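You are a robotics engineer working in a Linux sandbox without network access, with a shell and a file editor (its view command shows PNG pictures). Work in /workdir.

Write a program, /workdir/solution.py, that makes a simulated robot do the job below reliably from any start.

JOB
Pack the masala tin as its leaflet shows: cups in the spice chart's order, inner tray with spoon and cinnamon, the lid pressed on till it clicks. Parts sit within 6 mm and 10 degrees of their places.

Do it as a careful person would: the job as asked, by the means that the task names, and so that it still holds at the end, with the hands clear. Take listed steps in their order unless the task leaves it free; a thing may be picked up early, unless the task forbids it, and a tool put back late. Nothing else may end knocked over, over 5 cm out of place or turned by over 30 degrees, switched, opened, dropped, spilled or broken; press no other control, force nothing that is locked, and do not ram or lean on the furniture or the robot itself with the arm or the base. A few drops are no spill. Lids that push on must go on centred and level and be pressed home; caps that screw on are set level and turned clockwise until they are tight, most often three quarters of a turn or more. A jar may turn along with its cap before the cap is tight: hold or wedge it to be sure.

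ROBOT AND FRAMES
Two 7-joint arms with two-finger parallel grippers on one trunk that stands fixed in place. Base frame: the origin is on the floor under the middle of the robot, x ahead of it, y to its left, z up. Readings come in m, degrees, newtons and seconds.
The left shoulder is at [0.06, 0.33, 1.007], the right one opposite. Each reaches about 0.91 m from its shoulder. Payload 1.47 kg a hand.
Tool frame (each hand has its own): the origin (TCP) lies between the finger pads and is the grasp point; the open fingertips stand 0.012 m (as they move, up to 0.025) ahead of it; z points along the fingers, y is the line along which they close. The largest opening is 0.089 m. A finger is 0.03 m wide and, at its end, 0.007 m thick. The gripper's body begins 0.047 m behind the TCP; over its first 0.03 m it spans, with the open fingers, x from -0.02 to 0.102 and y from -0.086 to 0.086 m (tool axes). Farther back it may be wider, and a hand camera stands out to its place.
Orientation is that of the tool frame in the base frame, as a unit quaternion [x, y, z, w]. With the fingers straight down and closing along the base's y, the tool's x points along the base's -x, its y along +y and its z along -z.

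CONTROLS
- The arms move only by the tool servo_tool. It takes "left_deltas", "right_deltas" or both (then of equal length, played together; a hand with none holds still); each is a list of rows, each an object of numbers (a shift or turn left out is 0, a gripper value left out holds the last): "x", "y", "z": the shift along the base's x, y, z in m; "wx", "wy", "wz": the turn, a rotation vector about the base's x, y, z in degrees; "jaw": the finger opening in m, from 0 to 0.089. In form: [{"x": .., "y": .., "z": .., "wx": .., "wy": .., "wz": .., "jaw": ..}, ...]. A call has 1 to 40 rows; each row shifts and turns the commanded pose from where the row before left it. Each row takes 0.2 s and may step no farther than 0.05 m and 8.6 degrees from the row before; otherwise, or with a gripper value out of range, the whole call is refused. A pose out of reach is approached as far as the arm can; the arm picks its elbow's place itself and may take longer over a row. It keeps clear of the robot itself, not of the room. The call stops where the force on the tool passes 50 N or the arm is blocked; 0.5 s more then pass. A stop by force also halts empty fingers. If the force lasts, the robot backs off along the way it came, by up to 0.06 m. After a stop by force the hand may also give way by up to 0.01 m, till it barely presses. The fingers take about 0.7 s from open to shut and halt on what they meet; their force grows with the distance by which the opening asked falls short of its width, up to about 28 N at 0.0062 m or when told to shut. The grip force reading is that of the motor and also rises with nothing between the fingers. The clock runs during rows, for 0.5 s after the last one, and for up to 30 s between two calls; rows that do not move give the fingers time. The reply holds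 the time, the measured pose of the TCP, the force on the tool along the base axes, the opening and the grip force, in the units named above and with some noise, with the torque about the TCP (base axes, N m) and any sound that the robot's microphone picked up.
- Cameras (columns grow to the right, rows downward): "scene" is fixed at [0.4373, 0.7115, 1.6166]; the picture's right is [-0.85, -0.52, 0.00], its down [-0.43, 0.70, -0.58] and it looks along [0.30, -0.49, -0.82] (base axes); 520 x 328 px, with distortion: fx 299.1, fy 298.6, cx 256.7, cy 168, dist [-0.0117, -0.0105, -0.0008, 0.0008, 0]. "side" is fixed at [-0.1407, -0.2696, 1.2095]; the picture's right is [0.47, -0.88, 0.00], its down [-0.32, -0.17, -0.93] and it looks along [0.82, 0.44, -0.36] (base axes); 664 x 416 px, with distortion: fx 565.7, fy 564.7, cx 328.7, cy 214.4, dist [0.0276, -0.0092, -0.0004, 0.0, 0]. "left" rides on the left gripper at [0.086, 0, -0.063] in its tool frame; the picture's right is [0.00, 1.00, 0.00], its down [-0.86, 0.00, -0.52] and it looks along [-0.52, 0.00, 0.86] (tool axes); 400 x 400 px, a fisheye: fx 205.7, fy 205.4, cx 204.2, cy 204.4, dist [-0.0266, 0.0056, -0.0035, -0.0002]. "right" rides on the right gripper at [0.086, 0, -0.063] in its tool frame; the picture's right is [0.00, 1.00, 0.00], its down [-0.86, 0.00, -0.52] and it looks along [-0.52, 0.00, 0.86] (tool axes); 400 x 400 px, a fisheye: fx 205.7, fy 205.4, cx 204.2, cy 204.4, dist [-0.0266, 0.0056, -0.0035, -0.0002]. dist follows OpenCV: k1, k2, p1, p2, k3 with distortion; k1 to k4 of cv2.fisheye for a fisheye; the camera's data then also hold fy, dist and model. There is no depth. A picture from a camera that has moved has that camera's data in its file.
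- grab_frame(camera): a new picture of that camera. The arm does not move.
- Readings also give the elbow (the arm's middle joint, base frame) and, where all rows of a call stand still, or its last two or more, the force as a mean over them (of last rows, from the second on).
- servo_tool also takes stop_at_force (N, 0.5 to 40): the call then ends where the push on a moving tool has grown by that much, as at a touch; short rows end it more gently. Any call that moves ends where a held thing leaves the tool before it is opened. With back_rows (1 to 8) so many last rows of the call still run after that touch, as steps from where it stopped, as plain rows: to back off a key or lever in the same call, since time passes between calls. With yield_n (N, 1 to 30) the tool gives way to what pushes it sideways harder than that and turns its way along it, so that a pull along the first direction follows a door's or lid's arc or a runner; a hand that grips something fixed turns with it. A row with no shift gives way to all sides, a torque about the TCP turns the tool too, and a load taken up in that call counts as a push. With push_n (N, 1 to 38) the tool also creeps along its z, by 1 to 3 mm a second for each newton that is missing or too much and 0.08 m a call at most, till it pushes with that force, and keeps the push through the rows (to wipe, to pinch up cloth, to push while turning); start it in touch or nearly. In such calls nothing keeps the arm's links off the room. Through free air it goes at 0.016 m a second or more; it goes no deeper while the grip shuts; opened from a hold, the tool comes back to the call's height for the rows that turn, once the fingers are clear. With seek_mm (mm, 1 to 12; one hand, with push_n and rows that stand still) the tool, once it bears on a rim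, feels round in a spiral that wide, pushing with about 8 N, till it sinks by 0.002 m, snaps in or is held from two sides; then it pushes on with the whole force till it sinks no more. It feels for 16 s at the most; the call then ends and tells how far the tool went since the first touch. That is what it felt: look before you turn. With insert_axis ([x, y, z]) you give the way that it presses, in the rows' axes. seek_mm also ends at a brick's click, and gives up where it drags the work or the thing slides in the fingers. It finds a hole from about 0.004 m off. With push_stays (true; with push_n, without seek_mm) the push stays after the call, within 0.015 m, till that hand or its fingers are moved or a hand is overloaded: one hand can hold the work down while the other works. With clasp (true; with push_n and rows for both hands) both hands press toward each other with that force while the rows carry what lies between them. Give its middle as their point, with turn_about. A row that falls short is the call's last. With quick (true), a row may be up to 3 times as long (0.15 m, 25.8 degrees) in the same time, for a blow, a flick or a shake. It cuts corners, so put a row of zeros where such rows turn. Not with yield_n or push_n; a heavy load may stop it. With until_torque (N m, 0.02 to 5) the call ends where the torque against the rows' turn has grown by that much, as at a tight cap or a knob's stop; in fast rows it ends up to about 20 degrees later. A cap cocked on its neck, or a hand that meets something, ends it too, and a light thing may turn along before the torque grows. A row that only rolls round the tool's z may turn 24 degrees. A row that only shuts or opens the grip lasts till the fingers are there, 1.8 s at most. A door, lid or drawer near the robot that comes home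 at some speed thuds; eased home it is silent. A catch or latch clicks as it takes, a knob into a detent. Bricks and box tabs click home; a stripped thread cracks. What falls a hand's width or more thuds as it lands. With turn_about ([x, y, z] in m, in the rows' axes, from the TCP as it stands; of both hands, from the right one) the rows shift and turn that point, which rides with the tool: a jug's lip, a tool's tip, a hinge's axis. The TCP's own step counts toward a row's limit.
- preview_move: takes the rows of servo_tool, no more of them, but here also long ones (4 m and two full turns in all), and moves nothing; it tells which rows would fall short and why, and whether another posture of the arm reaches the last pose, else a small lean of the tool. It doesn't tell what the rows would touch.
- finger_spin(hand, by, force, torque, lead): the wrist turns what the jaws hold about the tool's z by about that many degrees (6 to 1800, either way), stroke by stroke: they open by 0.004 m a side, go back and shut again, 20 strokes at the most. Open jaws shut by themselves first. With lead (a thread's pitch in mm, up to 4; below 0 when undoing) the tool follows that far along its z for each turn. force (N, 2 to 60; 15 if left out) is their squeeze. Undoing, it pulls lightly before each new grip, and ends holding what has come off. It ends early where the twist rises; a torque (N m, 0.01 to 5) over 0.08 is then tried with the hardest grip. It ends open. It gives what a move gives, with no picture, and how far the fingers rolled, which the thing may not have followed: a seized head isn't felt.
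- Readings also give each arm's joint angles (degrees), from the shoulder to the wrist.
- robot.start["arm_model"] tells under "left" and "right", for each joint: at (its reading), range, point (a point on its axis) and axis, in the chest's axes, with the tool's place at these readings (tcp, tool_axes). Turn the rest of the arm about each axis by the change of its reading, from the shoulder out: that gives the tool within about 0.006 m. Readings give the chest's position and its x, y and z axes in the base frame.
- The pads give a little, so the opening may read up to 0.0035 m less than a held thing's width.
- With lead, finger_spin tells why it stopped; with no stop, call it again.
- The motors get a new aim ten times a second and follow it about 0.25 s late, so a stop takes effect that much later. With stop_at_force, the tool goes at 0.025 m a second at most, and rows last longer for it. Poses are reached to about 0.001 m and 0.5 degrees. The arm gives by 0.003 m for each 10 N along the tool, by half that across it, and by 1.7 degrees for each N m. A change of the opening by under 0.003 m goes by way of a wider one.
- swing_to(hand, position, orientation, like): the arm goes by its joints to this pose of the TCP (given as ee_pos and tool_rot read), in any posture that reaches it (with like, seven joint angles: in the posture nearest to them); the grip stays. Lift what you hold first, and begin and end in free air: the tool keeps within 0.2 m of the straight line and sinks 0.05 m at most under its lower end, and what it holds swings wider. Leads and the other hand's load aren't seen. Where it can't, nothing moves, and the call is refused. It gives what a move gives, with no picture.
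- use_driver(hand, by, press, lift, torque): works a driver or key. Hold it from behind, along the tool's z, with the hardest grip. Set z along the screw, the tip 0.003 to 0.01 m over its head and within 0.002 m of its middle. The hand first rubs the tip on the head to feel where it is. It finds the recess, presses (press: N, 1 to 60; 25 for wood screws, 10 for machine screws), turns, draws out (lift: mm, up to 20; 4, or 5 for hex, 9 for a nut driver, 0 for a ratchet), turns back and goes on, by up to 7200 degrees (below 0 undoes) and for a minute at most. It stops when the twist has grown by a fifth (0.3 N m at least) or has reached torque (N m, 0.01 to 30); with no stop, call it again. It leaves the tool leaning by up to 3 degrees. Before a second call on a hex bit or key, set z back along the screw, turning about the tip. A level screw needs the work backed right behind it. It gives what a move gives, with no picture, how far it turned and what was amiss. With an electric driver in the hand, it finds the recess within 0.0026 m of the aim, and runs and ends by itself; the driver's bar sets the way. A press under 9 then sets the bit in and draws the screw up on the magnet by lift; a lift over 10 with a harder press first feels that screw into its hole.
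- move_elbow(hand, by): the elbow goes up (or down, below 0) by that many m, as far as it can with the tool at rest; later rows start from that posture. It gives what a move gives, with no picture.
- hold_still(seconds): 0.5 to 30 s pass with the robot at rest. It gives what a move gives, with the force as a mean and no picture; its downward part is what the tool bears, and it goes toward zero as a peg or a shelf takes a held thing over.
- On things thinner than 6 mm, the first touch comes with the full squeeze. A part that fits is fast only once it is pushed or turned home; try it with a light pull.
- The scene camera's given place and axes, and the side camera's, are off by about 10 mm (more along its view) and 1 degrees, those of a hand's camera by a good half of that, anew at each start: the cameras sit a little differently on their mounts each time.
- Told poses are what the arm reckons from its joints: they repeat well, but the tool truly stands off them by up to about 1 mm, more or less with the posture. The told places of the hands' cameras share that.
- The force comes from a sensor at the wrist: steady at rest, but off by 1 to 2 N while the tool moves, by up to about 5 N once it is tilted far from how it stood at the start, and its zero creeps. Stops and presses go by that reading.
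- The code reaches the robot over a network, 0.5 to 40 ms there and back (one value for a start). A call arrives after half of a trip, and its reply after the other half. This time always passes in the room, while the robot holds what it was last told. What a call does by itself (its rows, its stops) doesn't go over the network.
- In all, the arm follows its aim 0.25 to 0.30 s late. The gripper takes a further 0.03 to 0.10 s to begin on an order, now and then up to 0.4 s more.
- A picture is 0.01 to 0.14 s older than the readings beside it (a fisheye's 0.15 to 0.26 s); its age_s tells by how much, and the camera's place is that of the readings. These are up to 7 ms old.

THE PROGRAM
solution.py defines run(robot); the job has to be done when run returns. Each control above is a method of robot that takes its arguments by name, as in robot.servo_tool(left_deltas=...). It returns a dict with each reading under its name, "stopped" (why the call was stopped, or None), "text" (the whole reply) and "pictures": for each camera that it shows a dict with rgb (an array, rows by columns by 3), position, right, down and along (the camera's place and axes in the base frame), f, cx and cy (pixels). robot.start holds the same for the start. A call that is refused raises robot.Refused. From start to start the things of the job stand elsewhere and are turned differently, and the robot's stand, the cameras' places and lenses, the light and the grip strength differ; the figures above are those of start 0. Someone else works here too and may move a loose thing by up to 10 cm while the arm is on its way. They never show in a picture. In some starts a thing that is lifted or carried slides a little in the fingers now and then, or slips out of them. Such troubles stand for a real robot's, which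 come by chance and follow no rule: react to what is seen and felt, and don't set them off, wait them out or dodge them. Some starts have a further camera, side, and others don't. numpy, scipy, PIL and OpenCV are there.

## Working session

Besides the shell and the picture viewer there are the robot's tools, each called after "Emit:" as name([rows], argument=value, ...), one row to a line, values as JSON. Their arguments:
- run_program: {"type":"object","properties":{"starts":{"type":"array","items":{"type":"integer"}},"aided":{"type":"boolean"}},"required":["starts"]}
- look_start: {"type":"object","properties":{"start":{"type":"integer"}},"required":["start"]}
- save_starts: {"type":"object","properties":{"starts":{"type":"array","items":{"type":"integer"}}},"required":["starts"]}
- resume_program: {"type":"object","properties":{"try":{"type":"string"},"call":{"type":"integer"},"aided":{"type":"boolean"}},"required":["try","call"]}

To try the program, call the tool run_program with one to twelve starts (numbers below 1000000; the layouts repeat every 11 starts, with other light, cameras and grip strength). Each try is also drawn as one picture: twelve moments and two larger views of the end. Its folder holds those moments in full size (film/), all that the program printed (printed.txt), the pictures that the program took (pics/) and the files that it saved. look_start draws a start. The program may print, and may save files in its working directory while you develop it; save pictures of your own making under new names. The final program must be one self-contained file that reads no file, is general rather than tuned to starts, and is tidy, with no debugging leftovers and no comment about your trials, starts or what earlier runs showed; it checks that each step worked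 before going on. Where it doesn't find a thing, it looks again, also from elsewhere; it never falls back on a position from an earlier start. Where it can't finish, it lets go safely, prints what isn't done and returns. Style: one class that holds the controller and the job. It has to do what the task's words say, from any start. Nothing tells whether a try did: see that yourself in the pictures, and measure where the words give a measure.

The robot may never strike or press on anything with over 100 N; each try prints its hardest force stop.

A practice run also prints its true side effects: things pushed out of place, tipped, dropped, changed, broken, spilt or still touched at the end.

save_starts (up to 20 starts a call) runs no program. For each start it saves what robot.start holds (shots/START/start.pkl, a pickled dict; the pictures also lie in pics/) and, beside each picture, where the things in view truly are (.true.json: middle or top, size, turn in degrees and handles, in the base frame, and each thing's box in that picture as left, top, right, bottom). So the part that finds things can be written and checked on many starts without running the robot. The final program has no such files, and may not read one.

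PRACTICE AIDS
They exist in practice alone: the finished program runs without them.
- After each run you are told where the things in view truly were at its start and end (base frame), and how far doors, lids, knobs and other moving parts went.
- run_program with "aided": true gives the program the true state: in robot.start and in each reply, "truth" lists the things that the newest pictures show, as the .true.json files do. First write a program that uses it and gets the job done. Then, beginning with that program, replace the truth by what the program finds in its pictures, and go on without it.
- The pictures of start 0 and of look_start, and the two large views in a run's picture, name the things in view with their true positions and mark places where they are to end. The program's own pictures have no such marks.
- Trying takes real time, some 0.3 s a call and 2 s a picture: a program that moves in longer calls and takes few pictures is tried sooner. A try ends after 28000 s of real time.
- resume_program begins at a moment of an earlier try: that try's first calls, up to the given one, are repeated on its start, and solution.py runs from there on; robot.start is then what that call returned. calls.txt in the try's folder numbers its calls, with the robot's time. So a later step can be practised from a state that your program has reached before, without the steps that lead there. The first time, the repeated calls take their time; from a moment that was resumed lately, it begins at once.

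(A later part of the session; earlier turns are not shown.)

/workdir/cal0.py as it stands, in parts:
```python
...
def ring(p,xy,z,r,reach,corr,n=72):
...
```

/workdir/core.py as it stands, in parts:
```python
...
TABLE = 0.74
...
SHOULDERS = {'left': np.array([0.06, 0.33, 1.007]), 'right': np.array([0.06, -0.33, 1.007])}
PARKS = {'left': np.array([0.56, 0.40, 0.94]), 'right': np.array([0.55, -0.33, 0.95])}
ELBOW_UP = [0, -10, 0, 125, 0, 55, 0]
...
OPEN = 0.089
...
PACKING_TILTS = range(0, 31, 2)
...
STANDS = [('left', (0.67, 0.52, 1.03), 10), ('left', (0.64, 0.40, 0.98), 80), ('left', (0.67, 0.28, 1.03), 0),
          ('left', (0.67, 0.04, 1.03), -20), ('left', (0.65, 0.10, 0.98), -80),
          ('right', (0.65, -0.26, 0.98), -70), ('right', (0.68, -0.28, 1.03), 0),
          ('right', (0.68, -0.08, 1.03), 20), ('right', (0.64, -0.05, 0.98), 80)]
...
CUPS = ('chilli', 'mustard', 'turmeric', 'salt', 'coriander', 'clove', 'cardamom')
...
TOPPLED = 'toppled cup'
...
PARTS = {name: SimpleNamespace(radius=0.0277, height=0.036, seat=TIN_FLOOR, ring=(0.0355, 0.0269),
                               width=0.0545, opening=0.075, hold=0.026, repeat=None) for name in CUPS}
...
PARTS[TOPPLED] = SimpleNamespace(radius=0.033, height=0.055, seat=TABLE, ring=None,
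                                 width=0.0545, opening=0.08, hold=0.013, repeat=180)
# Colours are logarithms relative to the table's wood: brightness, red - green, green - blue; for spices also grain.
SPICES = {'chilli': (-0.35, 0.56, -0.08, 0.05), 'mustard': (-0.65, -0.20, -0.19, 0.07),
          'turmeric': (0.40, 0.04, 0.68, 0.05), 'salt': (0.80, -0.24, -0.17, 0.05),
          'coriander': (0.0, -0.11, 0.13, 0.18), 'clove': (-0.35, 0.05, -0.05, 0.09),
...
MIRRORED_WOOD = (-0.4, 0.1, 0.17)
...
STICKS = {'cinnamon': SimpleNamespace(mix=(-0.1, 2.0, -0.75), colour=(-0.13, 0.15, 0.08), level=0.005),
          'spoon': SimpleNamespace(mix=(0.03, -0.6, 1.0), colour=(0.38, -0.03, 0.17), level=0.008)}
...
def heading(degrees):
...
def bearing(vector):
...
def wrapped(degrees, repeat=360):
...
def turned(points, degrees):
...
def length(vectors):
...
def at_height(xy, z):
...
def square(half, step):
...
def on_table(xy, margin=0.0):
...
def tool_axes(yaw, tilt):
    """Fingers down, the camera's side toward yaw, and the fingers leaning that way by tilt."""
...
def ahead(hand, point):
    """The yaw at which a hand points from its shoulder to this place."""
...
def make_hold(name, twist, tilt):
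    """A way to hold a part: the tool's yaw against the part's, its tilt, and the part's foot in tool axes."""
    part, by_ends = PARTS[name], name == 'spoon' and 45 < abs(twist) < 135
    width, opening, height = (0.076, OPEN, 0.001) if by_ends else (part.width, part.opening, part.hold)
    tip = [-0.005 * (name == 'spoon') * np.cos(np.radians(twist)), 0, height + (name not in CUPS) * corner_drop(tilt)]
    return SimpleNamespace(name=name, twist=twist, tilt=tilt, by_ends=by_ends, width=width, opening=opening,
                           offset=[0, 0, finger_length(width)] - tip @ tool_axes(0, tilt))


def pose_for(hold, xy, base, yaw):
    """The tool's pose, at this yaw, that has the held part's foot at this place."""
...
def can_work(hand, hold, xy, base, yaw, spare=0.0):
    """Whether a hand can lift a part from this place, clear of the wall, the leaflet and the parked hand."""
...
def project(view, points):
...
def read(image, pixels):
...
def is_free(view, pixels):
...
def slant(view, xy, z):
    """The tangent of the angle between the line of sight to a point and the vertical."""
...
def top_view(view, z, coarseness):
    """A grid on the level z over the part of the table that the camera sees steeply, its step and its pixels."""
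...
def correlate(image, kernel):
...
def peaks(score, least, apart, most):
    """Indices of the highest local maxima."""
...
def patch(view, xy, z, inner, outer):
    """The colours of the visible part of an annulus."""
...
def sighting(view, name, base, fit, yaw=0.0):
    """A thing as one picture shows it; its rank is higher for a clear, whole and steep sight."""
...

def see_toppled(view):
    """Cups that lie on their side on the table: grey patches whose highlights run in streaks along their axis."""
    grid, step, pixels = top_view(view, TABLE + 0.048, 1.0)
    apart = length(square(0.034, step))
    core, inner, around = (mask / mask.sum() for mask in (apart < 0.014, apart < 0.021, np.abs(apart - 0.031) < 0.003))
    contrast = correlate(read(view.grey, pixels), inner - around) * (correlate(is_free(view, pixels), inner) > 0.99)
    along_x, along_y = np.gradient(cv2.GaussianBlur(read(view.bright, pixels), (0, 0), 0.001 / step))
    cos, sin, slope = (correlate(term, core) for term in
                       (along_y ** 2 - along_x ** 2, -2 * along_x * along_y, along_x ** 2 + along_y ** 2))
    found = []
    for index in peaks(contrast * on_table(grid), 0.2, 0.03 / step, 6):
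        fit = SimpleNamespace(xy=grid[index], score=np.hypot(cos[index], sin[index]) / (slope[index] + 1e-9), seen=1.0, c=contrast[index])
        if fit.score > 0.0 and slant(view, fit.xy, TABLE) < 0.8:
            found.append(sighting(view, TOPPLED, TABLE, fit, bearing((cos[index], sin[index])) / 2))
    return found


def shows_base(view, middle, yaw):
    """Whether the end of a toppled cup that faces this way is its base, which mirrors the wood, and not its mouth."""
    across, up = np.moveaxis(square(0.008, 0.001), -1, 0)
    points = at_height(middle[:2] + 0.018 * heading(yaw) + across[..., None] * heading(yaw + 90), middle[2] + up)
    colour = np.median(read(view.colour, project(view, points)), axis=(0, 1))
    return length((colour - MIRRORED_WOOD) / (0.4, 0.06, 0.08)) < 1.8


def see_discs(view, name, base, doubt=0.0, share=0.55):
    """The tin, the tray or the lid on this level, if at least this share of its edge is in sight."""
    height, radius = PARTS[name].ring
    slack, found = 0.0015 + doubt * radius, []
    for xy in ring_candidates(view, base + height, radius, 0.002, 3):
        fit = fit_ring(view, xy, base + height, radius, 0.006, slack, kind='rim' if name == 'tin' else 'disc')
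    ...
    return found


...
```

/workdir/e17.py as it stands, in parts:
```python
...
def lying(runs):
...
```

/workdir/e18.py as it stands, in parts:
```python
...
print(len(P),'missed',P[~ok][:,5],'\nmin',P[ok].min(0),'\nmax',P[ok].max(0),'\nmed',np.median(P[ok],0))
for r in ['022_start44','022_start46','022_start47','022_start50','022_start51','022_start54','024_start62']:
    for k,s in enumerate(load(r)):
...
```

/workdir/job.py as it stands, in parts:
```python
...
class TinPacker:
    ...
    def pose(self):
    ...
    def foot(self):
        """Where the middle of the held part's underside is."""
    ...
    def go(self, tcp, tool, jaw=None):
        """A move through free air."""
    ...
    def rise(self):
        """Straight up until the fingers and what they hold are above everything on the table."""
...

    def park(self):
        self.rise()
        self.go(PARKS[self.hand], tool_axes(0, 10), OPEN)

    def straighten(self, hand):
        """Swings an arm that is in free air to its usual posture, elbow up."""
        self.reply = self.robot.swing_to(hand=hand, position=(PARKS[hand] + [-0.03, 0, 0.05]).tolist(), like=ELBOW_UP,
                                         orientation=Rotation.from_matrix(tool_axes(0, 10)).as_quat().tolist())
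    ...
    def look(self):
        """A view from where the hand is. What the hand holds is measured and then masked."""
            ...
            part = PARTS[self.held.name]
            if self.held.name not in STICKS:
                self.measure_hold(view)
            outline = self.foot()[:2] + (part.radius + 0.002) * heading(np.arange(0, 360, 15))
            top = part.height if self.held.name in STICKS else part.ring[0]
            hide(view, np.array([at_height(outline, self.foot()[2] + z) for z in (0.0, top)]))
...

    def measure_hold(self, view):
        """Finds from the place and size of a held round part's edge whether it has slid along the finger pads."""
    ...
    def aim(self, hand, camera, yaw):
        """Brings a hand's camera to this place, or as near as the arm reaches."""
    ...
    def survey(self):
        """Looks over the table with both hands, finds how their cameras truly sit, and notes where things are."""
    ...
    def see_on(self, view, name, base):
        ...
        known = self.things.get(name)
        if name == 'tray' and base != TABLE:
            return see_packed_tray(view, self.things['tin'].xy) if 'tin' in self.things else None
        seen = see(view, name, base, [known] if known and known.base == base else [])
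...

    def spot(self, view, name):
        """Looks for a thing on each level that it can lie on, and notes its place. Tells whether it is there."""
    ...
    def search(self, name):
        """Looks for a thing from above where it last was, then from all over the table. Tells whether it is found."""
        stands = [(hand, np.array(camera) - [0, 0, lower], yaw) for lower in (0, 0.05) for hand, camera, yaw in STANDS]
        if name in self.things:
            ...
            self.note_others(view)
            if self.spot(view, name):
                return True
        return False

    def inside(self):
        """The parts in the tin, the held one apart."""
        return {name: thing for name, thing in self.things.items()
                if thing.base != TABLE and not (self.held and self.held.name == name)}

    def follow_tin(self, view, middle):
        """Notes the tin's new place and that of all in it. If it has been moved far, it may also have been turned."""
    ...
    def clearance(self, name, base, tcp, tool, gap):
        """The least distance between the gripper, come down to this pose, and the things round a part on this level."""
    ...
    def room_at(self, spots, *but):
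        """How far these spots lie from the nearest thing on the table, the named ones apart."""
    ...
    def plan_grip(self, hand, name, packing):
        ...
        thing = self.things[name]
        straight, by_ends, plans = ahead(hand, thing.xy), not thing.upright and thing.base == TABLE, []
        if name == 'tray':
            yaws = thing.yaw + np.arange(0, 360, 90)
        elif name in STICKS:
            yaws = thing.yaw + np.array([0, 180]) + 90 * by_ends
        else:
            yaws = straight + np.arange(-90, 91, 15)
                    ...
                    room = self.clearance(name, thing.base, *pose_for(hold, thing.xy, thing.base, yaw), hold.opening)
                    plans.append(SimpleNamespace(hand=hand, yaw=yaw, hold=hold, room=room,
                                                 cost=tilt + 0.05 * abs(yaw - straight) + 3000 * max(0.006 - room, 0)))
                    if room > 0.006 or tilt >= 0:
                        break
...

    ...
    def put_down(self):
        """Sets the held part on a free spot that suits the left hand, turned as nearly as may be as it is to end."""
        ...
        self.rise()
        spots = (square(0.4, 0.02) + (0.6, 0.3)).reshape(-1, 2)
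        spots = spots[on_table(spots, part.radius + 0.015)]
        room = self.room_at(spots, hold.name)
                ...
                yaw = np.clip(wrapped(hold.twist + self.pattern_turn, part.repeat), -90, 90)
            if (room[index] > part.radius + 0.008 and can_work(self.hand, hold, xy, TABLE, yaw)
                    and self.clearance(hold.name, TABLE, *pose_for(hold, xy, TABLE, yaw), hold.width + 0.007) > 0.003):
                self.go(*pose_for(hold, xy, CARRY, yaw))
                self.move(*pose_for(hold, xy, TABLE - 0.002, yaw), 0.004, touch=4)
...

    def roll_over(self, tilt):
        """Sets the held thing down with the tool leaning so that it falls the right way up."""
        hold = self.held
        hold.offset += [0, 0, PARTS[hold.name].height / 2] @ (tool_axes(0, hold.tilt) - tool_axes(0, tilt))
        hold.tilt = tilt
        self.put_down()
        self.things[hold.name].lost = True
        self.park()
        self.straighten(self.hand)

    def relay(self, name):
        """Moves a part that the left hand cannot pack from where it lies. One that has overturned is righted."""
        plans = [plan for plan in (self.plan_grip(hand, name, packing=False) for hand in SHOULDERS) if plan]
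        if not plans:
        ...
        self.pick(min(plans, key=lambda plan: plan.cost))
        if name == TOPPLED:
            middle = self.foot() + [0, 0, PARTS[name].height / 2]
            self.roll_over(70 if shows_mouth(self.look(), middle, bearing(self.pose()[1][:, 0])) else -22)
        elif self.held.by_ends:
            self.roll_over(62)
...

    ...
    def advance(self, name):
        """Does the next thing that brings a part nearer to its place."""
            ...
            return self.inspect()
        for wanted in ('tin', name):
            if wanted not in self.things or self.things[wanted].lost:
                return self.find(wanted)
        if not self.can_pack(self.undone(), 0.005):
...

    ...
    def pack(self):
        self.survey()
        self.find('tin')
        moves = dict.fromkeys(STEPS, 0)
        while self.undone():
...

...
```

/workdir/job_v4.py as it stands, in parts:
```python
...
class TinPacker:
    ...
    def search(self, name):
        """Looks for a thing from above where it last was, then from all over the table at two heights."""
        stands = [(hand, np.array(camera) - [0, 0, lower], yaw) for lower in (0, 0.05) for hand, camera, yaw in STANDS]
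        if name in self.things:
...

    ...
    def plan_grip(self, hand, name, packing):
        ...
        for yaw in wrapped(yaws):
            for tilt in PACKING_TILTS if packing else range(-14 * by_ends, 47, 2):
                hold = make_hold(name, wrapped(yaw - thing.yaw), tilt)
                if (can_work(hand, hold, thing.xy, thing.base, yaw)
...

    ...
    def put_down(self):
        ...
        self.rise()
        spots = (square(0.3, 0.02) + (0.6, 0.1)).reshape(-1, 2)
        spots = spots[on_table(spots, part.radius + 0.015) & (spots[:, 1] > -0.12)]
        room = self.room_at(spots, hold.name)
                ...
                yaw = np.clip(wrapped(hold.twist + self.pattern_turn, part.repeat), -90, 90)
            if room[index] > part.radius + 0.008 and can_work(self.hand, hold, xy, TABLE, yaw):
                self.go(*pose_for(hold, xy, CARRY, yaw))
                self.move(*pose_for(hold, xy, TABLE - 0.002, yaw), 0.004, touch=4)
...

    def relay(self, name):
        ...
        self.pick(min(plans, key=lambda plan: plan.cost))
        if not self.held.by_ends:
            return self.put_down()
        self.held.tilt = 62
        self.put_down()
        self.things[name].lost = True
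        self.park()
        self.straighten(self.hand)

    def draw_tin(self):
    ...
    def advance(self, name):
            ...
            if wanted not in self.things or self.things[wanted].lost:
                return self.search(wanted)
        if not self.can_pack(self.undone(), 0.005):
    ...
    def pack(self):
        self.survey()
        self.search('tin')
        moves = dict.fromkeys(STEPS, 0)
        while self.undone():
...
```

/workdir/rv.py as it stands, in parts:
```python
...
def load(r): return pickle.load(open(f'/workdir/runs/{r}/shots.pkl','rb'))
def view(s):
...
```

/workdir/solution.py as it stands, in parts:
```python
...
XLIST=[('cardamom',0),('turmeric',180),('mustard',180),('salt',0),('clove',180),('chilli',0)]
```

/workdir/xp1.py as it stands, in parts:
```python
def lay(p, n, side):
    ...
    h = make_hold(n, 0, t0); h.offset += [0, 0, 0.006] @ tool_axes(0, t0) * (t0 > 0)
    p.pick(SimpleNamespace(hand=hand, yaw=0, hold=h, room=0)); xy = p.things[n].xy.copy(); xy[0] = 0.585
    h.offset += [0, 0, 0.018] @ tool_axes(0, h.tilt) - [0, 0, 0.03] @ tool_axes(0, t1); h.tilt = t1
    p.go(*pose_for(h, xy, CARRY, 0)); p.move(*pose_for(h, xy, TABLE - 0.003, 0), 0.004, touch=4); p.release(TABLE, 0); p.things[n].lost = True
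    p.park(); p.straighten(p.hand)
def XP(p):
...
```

```bash
cd /workdir && cat > e19.py <<'E'
from e17 import *
def feats(v,x):
    z=TABLE+0.048; g=lambda a,b: patch(v,x.xy,z,a,b)@np.float32([0.2,-2.3,-1.3])
    ins,out=g(0,0.014),g(0.028,0.036)
    def line(a):
        p=at_height(x.xy+turned(np.c_[np.full(9,a),np.linspace(-0.012,0.012,9)],x.yaw),z)[None]; return np.median(read(v.grey,project(v,p)))
    ends=min(line(0.011)-line(0.025),line(-0.011)-line(-0.025))
    return x.fit.c,x.fit.score,np.percentile(ins,25),np.percentile(out,70) if len(out) else 9,ends
np.set_printoptions(precision=2,suppress=True)
P=[]
for r,k,n,v,c,t,s in lying(sys.argv[1:]):
    for x in [x for x in see_toppled(v) if length(x.xy-c[:2])<0.02][:1]: P.append((*feats(v,x),wrapped(x.yaw-t['yaw']-90,180),*(x.xy-c[:2])*1e3,k))
P=np.array(P); print(P.min(0),P.max(0)); print(P[np.argsort(P[:,1])][:4])
N=[]
for r in ['022_start44','022_start46','022_start47','022_start50','022_start51','022_start54','024_start62']:
    for k,s in enumerate(load(r)):
        if s['held']: continue
        v=view(s)
        for x in see_toppled(v):
            d={n:length(x.xy-t['centre'][:2])-PARTS[n].radius for n,t in s['T'].items()}; n=min(d,key=d.get)
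            if d[n]>0.01: N.append((*feats(v,x),*x.xy,int(r[-2:]),k))
N=np.array(N); pickle.dump((P,N),open('/tmp/pn.pkl','wb')); print(len(N)); print(N[np.argsort(-N[:,4])][:6]); print(N[np.argsort(-N[:,0])][:4])
E
python3 e19.py 029_start9
```

```text
[ 0.44  0.11  0.7  -0.05  0.34 -7.26 -5.97 -6.32 11.  ] [ 0.98  0.99  1.12  0.56  0.97 13.29  0.09 11.58 75.  ]
[[ 0.81  0.11  1.12  0.43  0.73 13.29 -5.97  1.42 25.  ]
 [ 0.75  0.29  0.91  0.12  0.59  4.01 -0.73 -0.41 39.  ]
 [ 0.68  0.64  1.1   0.56  0.55  0.72 -4.8   4.63 61.  ]
 [ 0.98  0.66  0.98  0.09  0.9   6.9   0.09 -6.17 24.  ]]
129
[[ 0.31  0.53  0.39  0.25  0.26  0.63 -0.27 50.   26.  ]
 [ 0.34  0.38  0.16  0.13  0.26  0.61 -0.02 50.   10.  ]
 [ 0.23  0.28 -0.76 -0.8   0.2   0.77 -0.42 47.   44.  ]
 [ 0.47  0.25  0.5   0.2   0.19  0.6  -0.24 54.   27.  ]
 [ 0.34  0.37 -0.62 -0.69  0.15  0.74 -0.41 54.   42.  ]
 [ 0.23  0.51 -0.16  0.99  0.15  0.88 -0.15 44.   44.  ]]
[[ 0.7   0.64  0.93  0.35  0.01  0.86  0.51 54.    0.  ]
 [ 0.68  0.49  0.8   0.77  0.02  0.53  0.06 51.   10.  ]
 [ 0.64  0.32  0.72  0.72  0.02  0.53  0.06 62.   10.  ]
 [ 0.63  0.1   0.74  0.72 -0.01  0.53  0.05 54.   10.  ]]
```

```bash
cd /workdir && python3 - <<'E'
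c=open('core.py').read(); j=open('job_v4.py').read()
def rep(s,a,b):
    assert s.count(a)==1,(a,s.count(a)); return s.replace(a,b)
a=c.index('def see_toppled'); b=c.index('def shows_base')
c=c[:a]+'''def see_toppled(view):
    """Cups that lie on their side on the table: grey patches, streaked along their axis and cut off at both ends."""
    z, found = TABLE + 0.048, []
    grid, step, pixels = top_view(view, z, 1.0)
    apart = length(square(0.034, step))
    core, inner, around = (mask / mask.sum() for mask in (apart < 0.014, apart < 0.021, np.abs(apart - 0.031) < 0.003))
    contrast = correlate(read(view.grey, pixels), inner - around) * (correlate(is_free(view, pixels), inner) > 0.99)
    by_x, by_y = np.gradient(cv2.GaussianBlur(read(view.bright, pixels), (0, 0), 0.001 / step))
    streaks = np.dstack([correlate(by_y ** 2 - by_x ** 2, core), correlate(-2 * by_x * by_y, core)])
    lines = np.dstack(np.meshgrid([-0.011, 0.011, -0.025, 0.025], np.linspace(-0.012, 0.012, 9)))
    for index in peaks(contrast * on_table(grid), 0.33, 0.03 / step, 6):
        xy, yaw = grid[index], bearing(streaks[index]) / 2
        grey = np.median(read(view.grey, project(view, at_height(xy + turned(lines, yaw), z))), axis=0)
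        fit = SimpleNamespace(xy=xy, score=np.min(grey[:2] - grey[2:]), seen=1.0)
        if fit.score > 0.28 and slant(view, xy, z) < 0.9:
            found.append(sighting(view, TOPPLED, TABLE, fit, yaw))
    return found


'''+c[b:]
c=rep(c,"""    part, by_ends = PARTS[name], name == 'spoon' and 45 < abs(twist) < 135
    width, opening, height = (0.076, OPEN, 0.001) if by_ends else (part.width, part.opening, part.hold)
""","""    part, by_ends = PARTS[name], name in BY_ENDS and 45 < abs(twist) < 135
    width, opening, height = BY_ENDS[name] if by_ends else (part.width, part.opening, part.hold)
""")
c=rep(c,"""opening=0.08, hold=0.013, repeat=180)
""","""opening=0.08, hold=0.013, repeat=180)
# Width, opening and hold for what may also be gripped by its ends.
BY_ENDS = {'spoon': (0.076, OPEN, 0.001), TOPPLED: (0.036, 0.062, 0.018)}
""")
j=rep(j,"""            if self.held.name not in STICKS:
                self.measure_hold(view)
""","""            if part.ring:
                self.measure_hold(view)
""")
j=rep(j,"top = part.height if self.held.name in STICKS else part.ring[0]","top = part.ring[0] if part.ring else part.height")
j=rep(j,"""        \"\"\"Looks for a thing from above where it last was, then from all over the table at two heights.\"\"\"
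""","""        \"\"\"Looks for a thing from above where it last was, then from all over the table. Tells whether it is found.\"\"\"
""")
j=rep(j,"""            if self.spot(view, name):
                return
        raise RuntimeError(f'the {name} is nowhere to be seen')
""","""            if self.spot(view, name):
                return True
        self.things.pop(name, None)
        return False

    def find(self, name):
        \"\"\"Searches for a thing. A cup that stands nowhere may lie on its side.\"\"\"
        if not self.search(name) and not (name in CUPS and self.search(TOPPLED)):
            raise RuntimeError(f'the {name} is nowhere to be seen')
""")
j=rep(j,"""        if name == 'tray' and base != TABLE:
            return see_packed""","""        if name == TOPPLED:
            return next((cup for cup in see_toppled(view) if self.room_at(cup.xy[None], name)[0] > 0.01), None)
        if name == 'tray' and base != TABLE:
            return see_packed""")
j=rep(j,"""        straight, by_ends, plans = ahead(hand, thing.xy), not thing.upright and thing.base == TABLE, []
        if name == 'tray':
            yaws = thing.yaw + np.arange(0, 360, 90)
        elif name in STICKS:
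            yaws = thing.yaw + np.array([0, 180]) + 90 * by_ends
""","""        straight, overturned, plans = ahead(hand, thing.xy), not thing.upright and thing.base == TABLE, []
        if name in ('tray', TOPPLED):
            yaws = thing.yaw + np.arange(0, 360, 90)
        elif name in STICKS:
            yaws = thing.yaw + np.array([0, 180]) + 90 * overturned
""")
j=rep(j,"""            for tilt in PACKING_TILTS if packing else range(-14 * by_ends, 47, 2):
""","""            for tilt in PACKING_TILTS if packing else range(22 if name == TOPPLED else -14 * overturned, 47, 2):
""")
j=rep(j,"""                    plans.append(SimpleNamespace(hand=hand, yaw=yaw, hold=hold, room=room,
                                                 cost=tilt + 0.05 * abs(yaw - straight) + 3000 * max(0.006 - room, 0)))
""","""                    cost = tilt + 0.05 * abs(yaw - straight) + 3000 * max(0.006 - room, 0) + 10 * hold.by_ends
                    plans.append(SimpleNamespace(hand=hand, yaw=yaw, hold=hold, room=room, cost=cost))
""")
j=rep(j,"spots = (square(0.3, 0.02) + (0.6, 0.1)).reshape(-1, 2)","spots = (square(0.4, 0.02) + (0.6, 0.3)).reshape(-1, 2)")
j=rep(j,"spots = spots[on_table(spots, part.radius + 0.015) & (spots[:, 1] > -0.12)]","spots = spots[on_table(spots, part.radius + 0.015)]")
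j=rep(j,"""            if room[index] > part.radius + 0.008 and can_work(self.hand, hold, xy, TABLE, yaw):
""","""            if (room[index] > part.radius + 0.008 and can_work(self.hand, hold, xy, TABLE, yaw)
                    and self.clearance(hold.name, TABLE, *pose_for(hold, xy, TABLE, yaw), hold.width + 0.007) > 0.003):
""")
j=rep(j,"""    def relay(self, name):
        \"\"\"Moves a part that the left hand cannot pack from where it lies. An overturned spoon is rolled on the way.\"\"\"
""","""    def roll_over(self, tilt):
        \"\"\"Sets the held thing down with the tool leaning so that it falls the right way up. It is then to be found anew.\"\"\"
        hold = self.held
        hold.offset += [0, 0, PARTS[hold.name].height / 2] @ (tool_axes(0, hold.tilt) - tool_axes(0, tilt))
        hold.tilt = tilt
        self.put_down()
        del self.things[hold.name]
        self.park()
        self.straighten(self.hand)

    def relay(self, name):
        \"\"\"Moves a part that the left hand cannot pack from where it lies. What has overturned is righted on the way.\"\"\"
""")
j=rep(j,"""        if not self.held.by_ends:
            return self.put_down()
        self.held.tilt = 62
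        self.put_down()
        self.things[name].lost = True
        self.park()
        self.straighten(self.hand)
""","""        if name == 'spoon' and self.held.by_ends:
            self.roll_over(62)
        elif name == TOPPLED and not self.held.by_ends and self.held.tilt < 26:
            middle = self.foot() + [0, 0, PARTS[name].height / 2]
            self.roll_over(-22 if shows_base(self.look(), middle, bearing(self.pose()[1][:, 0])) else 70)
        else:
            self.put_down()
""")
j=rep(j,"""        for wanted in ('tin', name):
""","""        if TOPPLED in self.things and self.search(TOPPLED):
            return self.relay(TOPPLED)
        for wanted in ('tin', name):
""")
j=rep(j,"return self.search(wanted)","return self.find(wanted)")
j=rep(j,"        self.search('tin')\n","        self.find('tin')\n")
open('core.py','w').write(c); open('job.py','w').write(j)
E
cat > e20.py <<'E'
from rv import *
from core import *
import sys
for r in sys.argv[1:]:
  for k,s in enumerate(load(r)):
    if s['held'] and s['held'][0]==TOPPLED:
        v=view(s); mid=s['held'][1]+[0,0,0.0275]; yaw=bearing(s['shot'][3][:,0])
        n=min(CUPS,key=lambda n:length(np.array(s['T'][n]['centre'])-mid)); out=[]
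        for d in (-0.004,0,0.004):
            m=mid+at_height(d*heading(yaw),0.); across, up = np.moveaxis(square(0.008, 0.001), -1, 0)
            pts = at_height(m[:2] + 0.018 * heading(yaw) + across[..., None] * heading(yaw + 90), m[2] + up)
            col=np.median(read(v.colour,project(v,pts)),axis=(0,1)); out.append('%.1f'%length((col-MIRRORED_WOOD)/(0.4,0.06,0.08)))
            if d==0: c0=col
        print(r,k,n,s.get('mouth'),s['held'][2],c0.round(2),out,'off',(turned((np.array(s['T'][n]['centre'])-mid)[:2],-yaw)*1e3).round(0))
E
python3 e20.py 029_start9
```

```text
029_start9 16 cardamom False 24 [-0.44  0.1   0.2 ] ['5.3', '0.4', '2.4'] off [ 1. -0.]
029_start9 28 turmeric True 24 [-0.23 -0.04  0.33] ['5.1', '3.1', '3.1'] off [ 1. -0.]
029_start9 40 mustard True 24 [-0.78 -0.18 -0.06] ['6.1', '5.5', '5.6'] off [-0. -1.]
029_start9 52 salt False 24 [-0.33  0.1   0.17] ['6.0', '0.2', '3.8'] off [0. 1.]
029_start9 64 clove True 24 [-0.64 -0.09 -0.02] ['3.5', '4.0', '5.3'] off [0. 0.]
029_start9 76 chilli False 24 [-0.45  0.13  0.21] ['0.6', '0.6', '3.5'] off [-2.  1.]
```

```bash
cd /workdir && python3 - <<'E'
c=open('core.py').read()
a=c.index('def shows_base'); b=c.index('def see_discs')
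c=c[:a]+'''def shows_base(view, middle, yaw):
    """Whether the end of a toppled cup that faces this way is its base, which mirrors the wood, and not its mouth."""
    along, across = np.meshgrid(np.arange(0.012, 0.0245, 0.0005), np.linspace(-0.012, 0.012, 13))
    lines = at_height(middle[:2] + turned(np.dstack([along, across]), yaw), middle[2])
    misfit = length((np.median(read(view.colour, project(view, lines)), axis=0) - MIRRORED_WOOD) / (0.4, 0.06, 0.08))
    return np.sum(misfit < 1.4) > 4


'''+c[b:]
open('core.py','w').write(c)
s=open('e20.py').read()
a=s.index("        for d in (-0.004"); 
s=s[:a]+'''        along, across = np.meshgrid(np.arange(0.012, 0.0245, 0.0005), np.linspace(-0.012, 0.012, 13))
        lines = at_height(mid[:2] + turned(np.dstack([along, across]), yaw), mid[2])
        col=np.median(read(v.colour, project(v, lines)), axis=0); m = length((col - MIRRORED_WOOD) / (0.4, 0.06, 0.08))
        print(r,k,n,s.get('mouth'),s['held'][2],'n',(m<1.4).sum(),'5th %.1f'%np.sort(m)[4],col[np.argsort(m)[2]].round(2),'off',(turned((np.array(s['T'][n]['centre'])-mid)[:2],-yaw)*1e3).round(0))
'''
open('e20.py','w').write(s)
E
python3 e20.py 029_start9; cat core.py job.py dbg.py > solution.py
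```

```text
029_start9 16 cardamom False 24 n 14 5th 0.2 [-0.44  0.09  0.16] off [ 1. -0.]
029_start9 28 turmeric True 24 n 0 5th 2.9 [-0.19 -0.06  0.26] off [ 1. -0.]
029_start9 40 mustard True 24 n 0 5th 5.3 [-0.52 -0.15 -0.08] off [-0. -1.]
029_start9 52 salt False 24 n 8 5th 0.2 [-0.32  0.1   0.17] off [0. 1.]
029_start9 64 clove True 24 n 0 5th 3.3 [-0.95 -0.04  0.03] off [0. 0.]
029_start9 76 chilli False 24 n 16 5th 0.5 [-0.44  0.12  0.17] off [-2.  1.]
```

Emit:
resume_program(try="026_start12076", call=65, aided=true)

```text
start 12076: the program ran to its end; ended at 785 s after 311 calls; force stops 0; side effects: none; picture: runs/030_start12076/film.png
truly, at the start (base frame, m): masala tin middle [0.732, 0.152, 0.771], turned -80.0 degrees; salt cup middle [0.592, -0.129, 0.758], turned -96.0 degrees; turmeric cup middle [0.588, 0.424, 0.758], turned -111.0 degrees; mustard seed cup middle [0.578, 0.282, 0.758], turned -96.0 degrees; chilli powder cup middle [0.573, -0.011, 0.758], turned -74.0 degrees; cardamom cup middle [0.579, 0.548, 0.758], turned -123.0 degrees; clove cup middle [0.621, -0.241, 0.758], turned -94.0 degrees; coriander seed cup middle [0.685, 0.52, 0.758], turned -72.0 degrees; inner tray middle [0.733, 0.359, 0.749], turned -90.0 degrees; spice spoon middle [0.752, -0.228, 0.745], turned -79.0 degrees; cinnamon stick middle [0.721, -0.296, 0.746], turned -85.0 degrees; masala tin lid middle [0.783, -0.085, 0.759], turned -96.0 degrees
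truly, at the end (base frame, m): masala tin middle [0.733, 0.152, 0.771], turned -80.0 degrees; salt cup middle [0.734, 0.152, 0.762], turned -70.0 degrees; turmeric cup middle [0.791, 0.153, 0.762], turned -104.0 degrees; mustard seed cup middle [0.762, 0.201, 0.762], turned -31.0 degrees; chilli powder cup middle [0.705, 0.203, 0.762], turned -100.0 degrees; cardamom cup middle [0.675, 0.151, 0.762], turned -142.0 degrees; clove cup middle [0.704, 0.101, 0.762], turned 22.0 degrees; coriander seed cup middle [0.763, 0.102, 0.762], turned -148.0 degrees; inner tray middle [0.733, 0.152, 0.789], turned -90.0 degrees; spice spoon middle [0.732, 0.194, 0.788], turned -89.0 degrees; cinnamon stick middle [0.734, 0.111, 0.789], turned -90.0 degrees; masala tin lid middle [0.733, 0.152, 0.81], turned -68.0 degrees
Taking it up anew: the chilli lies otherwise than planned for.
Taking it up anew: the mustard lies otherwise than planned for.
Taking it up anew: the toppled cup lies otherwise than planned for.
Taking it up anew: the right arm fell short (stopped in row 4 (right hand): the arm was blocked; the commanded pose is now the measured one).
Taking it up anew: the right arm fell short (stopped in row 2 (right hand): the arm was blocked (forearm on something outside); the commanded pose is now the measured one).
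Taking it up anew: the fingers met something on the way to the cinnamon.
The tin is packed and its lid has clicked.
```

```bash
cd /workdir && grep -v -E 'hold |stop ' runs/030_start12076/log.txt | cut -c1-170 | head -24; python3 e20.py 030_start12076
```

```text
[23 t175] SURVEY {'left': [-3.5, 4.4, 6.6, -0.9, -0.2, 0.6], 'right': [-0.9, 0.8, -1.8, -0.2, -0.3, 0.0]} missing ['turmeric'] [('mustard', [3.0, 3.0])]
[23 t175] SEARCH tin
[26 t206] PICK chilli left yaw -11 tilt 0 room -31  [0.705, 0.204]
[28 t209] !! the chilli lies otherwise than planned for
[28 t209] PICK mustard left yaw -10 tilt 10 room -34  [0.764, 0.204]
[30 t211] !! the mustard lies otherwise than planned for
[30 t211] SEARCH turmeric
[71 t288] SEARCH toppled cup
[76 t298] SEARCH toppled cup
[78 t302] PICK toppled cup left yaw -56 tilt 22 room 14  [0.641, 0.247]
[80 t305] !! the toppled cup lies otherwise than planned for
[80 t305] SEARCH toppled cup
[82 t308] PICK toppled cup left yaw -61 tilt 22 room 13  [0.637, 0.251]
[88 t321] PUTDOWN
[92 t332] SEARCH toppled cup
[94 t334]   ~moved turmeric [0.635, 0.25, 0.767] -> [0.604, 0.259, 0.766] yaw 122.0 170.0 tilt 86
[94 t334] PICK toppled cup left yaw -100 tilt 22 room 21  [0.6, 0.26]
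[101 t347] PUTDOWN
[107 t367] SEARCH turmeric
[109 t369] PICK turmeric left yaw -5 tilt 12 room 38  [0.598, 0.28]
[126 t398] CHECK turmeric #42  s0.96 [-0.7  1. ] yaw 0 aimed [ 0.5 -0.5] true [0.5 1. ] 0.762 0 -14.0 tinerr [0.5 0.6]
[126 t398] PICK salt left yaw -41 tilt 2 room 38  [0.593, -0.131]
[142 t428] CHECK salt #45  s0.78 [-0.2  0.8] yaw 0 aimed [0. 0.] true [1. 0.] 0.762 0 20.0 tinerr [1.2 0.4]
[142 t428] PICK coriander left yaw 17 tilt 12 room 31  [0.685, 0.521]
030_start12076 38 turmeric None 22 n 0 5th 3.5 [-0.22 -0.06  0.16] off [4. 0.]
```

```bash
cd /workdir && grep -n -B9 -A12 'right arm fell short' runs/030_start12076/log.txt | cut -c1-210 | head -44; python3 - <<'E'
import glob,json
for f in sorted(glob.glob('/workdir/runs/030_start12076/film/*')): print(f.split('/')[-1],end=' ')
E
```

```text
37-[187 t522] PICK cardamom left yaw 23 tilt 0 room 79  [0.58, 0.548]
38-[195 t542]   hold cardamom #54 applied [-0.1  0.   0.1] true [-0.6 -0.2  1.2] 0 gap 0.0531
39-[203 t555] CHECK cardamom #55  s0.96 [ 0.5 -1.1] yaw 0 aimed [0. 0.] true [-0.5 -1. ] 0.762 0 -52.0 tinerr [0.4 0.6]
40-[203 t555] PICK tray left yaw 0 tilt 0 room 56  [0.734, 0.36]
41-[212 t572]   hold tray #57 applied [-0.2  0.  -0.8] true [-0.4 -0.2 -1.1] 0 gap 0.0176
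42-[215 t579]   stop row 4 (left hand): F was asked; the commanded pose now lies  /4  [0.7334, 0.1526, 0.8115] [-0.2, 0.1, 1.1] gap 0.0176 foot 0.7801
43-[219 t585] CHECK tray #58  s0.97 [0.3 0.3] yaw 0 true [1. 0.] 0.789 0 0.0 tinerr [1.1 0.9]
44-[219 t585] PICK cinnamon right yaw 4 tilt 0 room 18  [0.722, -0.296]
45-[222 t589]   stop row 4 (right hand): the arm was blocked; the commanded pose  /8  [0.6069, -0.32, 0.9166] [0.0, 0.2, -0.1] gap 0.0445 
46:[222 t590] !! the right arm fell short (stopped in row 4 (right hand): the arm was blocked; the commanded pose is now the measured one)
47-[222 t590] PICK cinnamon right yaw 4 tilt 0 room 18  [0.722, -0.296]
48-[223 t590]   stop row 2 (right hand): the arm was blocked (forearm on somethin /6  [0.6153, -0.3161, 0.9153] [0.1, -0.3, -0.2] gap 0.0445 
49:[223 t592] !! the right arm fell short (stopped in row 2 (right hand): the arm was blocked (forearm on something outside); the commanded pose is now the measured one)
50-[223 t592] PICK cinnamon right yaw 4 tilt 0 room 18  [0.722, -0.296]
51-[227 t597]   stop row 12 (right hand): the arm was blocked (forearm on somethi /17  [0.7243, -0.2872, 0.8015] [-0.1, -0.1, 0.5] gap 0.0445 
52-[227 t600] !! the fingers met something on the way to the cinnamon
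53-[227 t600] SEARCH cinnamon
54-[230 t603] PICK cinnamon right yaw 5 tilt 0 room 17  [0.721, -0.295]
55-[236 t616] PUTDOWN
56-[238 t620]   stop row 22 (right hand): F was asked; the commanded pose now lie /22  [0.6203, -0.0002, 0.7672] [0.2, 0.2, 0.5] gap 0.0232 foot 0.7407
57-[240 t629] PICK cinnamon left yaw 0 tilt 2 room 23  [0.62, -0.0]
58-[243 t635]   ~moved cinnamon [0.721, -0.296, 0.746] -> [0.62, 0.001, 0.746] yaw -85.0 -90.0 tilt 0
59-[251 t650]   stop row 18 (left hand): F was asked; the commanded pose now lies /20  [0.7329, 0.1112, 0.8123] [-0.1, 0.2, 1.0] gap 0.0232 foot 0.7852
60-[255 t658] CHECK cinnamon #64  s0.97 [ 1. -0.] yaw 1 true [0.3 0.8] 0.789 0 0.0 tinerr [0.3 0.3]
61-[255 t658] PICK spoon right yaw 11 tilt 0 room 10  [0.754, -0.228]
00_0s.png 01_27s.png 02_80s.png 03_103s.png 04_132s.png 05_170s.png 06_255s.png 07_319s.png 08_398s.png 09_496s.png 10_648s.png 11_785s.png 
```

```bash
cd /workdir && cat > xp2.py <<'E'
def XP(p):
    def show(w): print(w, p.hand, np.round(p.reply[p.hand + '_elbow'], 2).tolist(), np.round(p.reply[p.hand + '_joint angles']).astype(int).tolist())
    for hand in SHOULDERS: p.straighten(hand)
    stands = [(hand, np.array(camera) - [0, 0, lower], yaw) for lower in (0, 0, 0.05) for hand, camera, yaw in STANDS]
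    for k, s in enumerate(stands):
        if s[0] != p.hand: p.park(); show('park')
        p.aim(*s)
        if s[0] == 'right' and k > 12: show(str(s[2]))
    p.park(); show('park')
E
cat core.py job.py dbg.py xp2.py > solution.py
```

```text
(no output)
```

Emit:
run_program(starts=[12076], aided=true)

```text
start 12076: the program ran to its end; ended at 113 s after 46 calls; force stops 0; side effects: none; picture: runs/031_start12076/film.png
truly, at the start (base frame, m): masala tin middle [0.732, 0.152, 0.771], turned -80.0 degrees; salt cup middle [0.592, -0.129, 0.758], turned -96.0 degrees; turmeric cup middle [0.588, 0.424, 0.758], turned -111.0 degrees; mustard seed cup middle [0.578, 0.282, 0.758], turned -96.0 degrees; chilli powder cup middle [0.573, -0.011, 0.758], turned -74.0 degrees; cardamom cup middle [0.579, 0.548, 0.758], turned -123.0 degrees; clove cup middle [0.621, -0.241, 0.758], turned -94.0 degrees; coriander seed cup middle [0.685, 0.52, 0.758], turned -72.0 degrees; inner tray middle [0.733, 0.359, 0.749], turned -90.0 degrees; spice spoon middle [0.752, -0.228, 0.745], turned -79.0 degrees; cinnamon stick middle [0.721, -0.296, 0.746], turned -85.0 degrees; masala tin lid middle [0.783, -0.085, 0.759], turned -96.0 degrees
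truly, at the end (base frame, m): masala tin middle [0.732, 0.152, 0.771], turned -80.0 degrees; salt cup middle [0.592, -0.129, 0.758], turned -96.0 degrees; turmeric cup middle [0.588, 0.424, 0.758], turned -111.0 degrees; mustard seed cup middle [0.578, 0.282, 0.758], turned -96.0 degrees; chilli powder cup middle [0.573, -0.011, 0.758], turned -74.0 degrees; cardamom cup middle [0.579, 0.548, 0.758], turned -123.0 degrees; clove cup middle [0.621, -0.241, 0.758], turned -94.0 degrees; coriander seed cup middle [0.685, 0.52, 0.758], turned -72.0 degrees; inner tray middle [0.733, 0.359, 0.749], turned -90.0 degrees; spice spoon middle [0.752, -0.228, 0.745], turned -79.0 degrees; cinnamon stick middle [0.721, -0.296, 0.746], turned -85.0 degrees; masala tin lid middle [0.783, -0.085, 0.759], turned -96.0 degrees
park left [0.12, 0.34, 1.3] [-9, 1, 1, 123, 2, 46, -10]
park right [0.1, -0.33, 1.3] [-18, -2, 18, 125, 2, 47, -1]
park left [0.12, 0.34, 1.3] [-14, 2, 5, 123, 2, 46, -10]
-70 right [0.23, -0.3, 1.25] [4, 26, 16, 96, -22, 62, 100]
0 right [0.16, -0.34, 1.29] [-20, 9, 27, 113, -8, 47, 11]
20 right [0.2, -0.32, 1.27] [-9, 20, 35, 102, -16, 51, 13]
80 right [0.25, -0.36, 1.23] [-20, 33, 45, 96, -16, 54, -52]
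park right [0.1, -0.32, 1.3] [-35, -2, 34, 125, 2, 47, -2]
park left [0.12, 0.34, 1.3] [-19, 2, 11, 123, 2, 45, -10]
-70 right [0.25, -0.33, 1.23] [-6, 31, 28, 98, -32, 58, 107]
0 right [0.18, -0.38, 1.28] [-39, 17, 47, 117, -21, 41, 20]
20 right [0.23, -0.35, 1.25] [-20, 28, 49, 105, -30, 47, 22]
80 right [0.28, -0.4, 1.19] [-30, 47, 59, 97, -36, 54, -41]
park right [0.1, -0.3, 1.3] [-73, -6, 72, 125, 8, 47, -6]
```

```bash
cd /workdir && python3 - <<'E'
j=open('job.py').read()
def rep(s,a,b):
    assert s.count(a)==1,(a,s.count(a)); return s.replace(a,b)
j=rep(j,"""    def park(self):
        self.rise()
        self.go(PARKS[self.hand], tool_axes(0, 10), OPEN)
""","""    def park(self):
        \"\"\"Takes the hand aside. An arm whose posture has drifted is straightened, or its elbow would swing wide.\"\"\"
        self.rise()
        self.go(PARKS[self.hand], tool_axes(0, 10), OPEN)
        if np.abs(np.subtract(self.reply[self.hand + '_joint angles'], ELBOW_UP)).max() > 15:
            self.straighten(self.hand)
""")
j=rep(j,"""        del self.things[hold.name]
        self.park()
        self.straighten(self.hand)
""","""        del self.things[hold.name]
        self.park()
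""")
open('job.py','w').write(j)
s=open('xp1.py').read(); s=s[:s.index('def XP')]
s=s.replace("xy[0] = 0.585","xy[0] = 0.585; xy[1] = 0.66 if n == 'coriander' else xy[1]").replace("p.park(); p.straighten(p.hand)","p.park()")
s+='''def XP(p):
    p.survey(); p.find('tin')
    rng = np.random.default_rng(int(p.things['tin'].xy[0] * 1e5)); out = []
    for n, side in XLIST:
        if rng.random() < 0.35: side = 180 - side
        try: lay(p, n, side)
        except InterruptedError as e:
            print('lay', n, e)
            if p.held: p.put_down()
            continue
        for k in range(10):
            if n in p.things and not p.things[n].lost and TOPPLED not in p.things: break
            try: p.advance(n)
            except InterruptedError as e: print('  ', e)
            except RuntimeError as e: print('  STOP', e); break
        out.append((n, side, k, p.T[n]['tilt']))
    print(out); p.park()
'''
open('xp3.py','w').write(s)
E
(cat core.py job.py dbg.py xp3.py; echo "XLIST=[('coriander',180),('cardamom',180),('salt',180),('chilli',180),('clove',0)]") > solution.py
```

```text
(no output)
```

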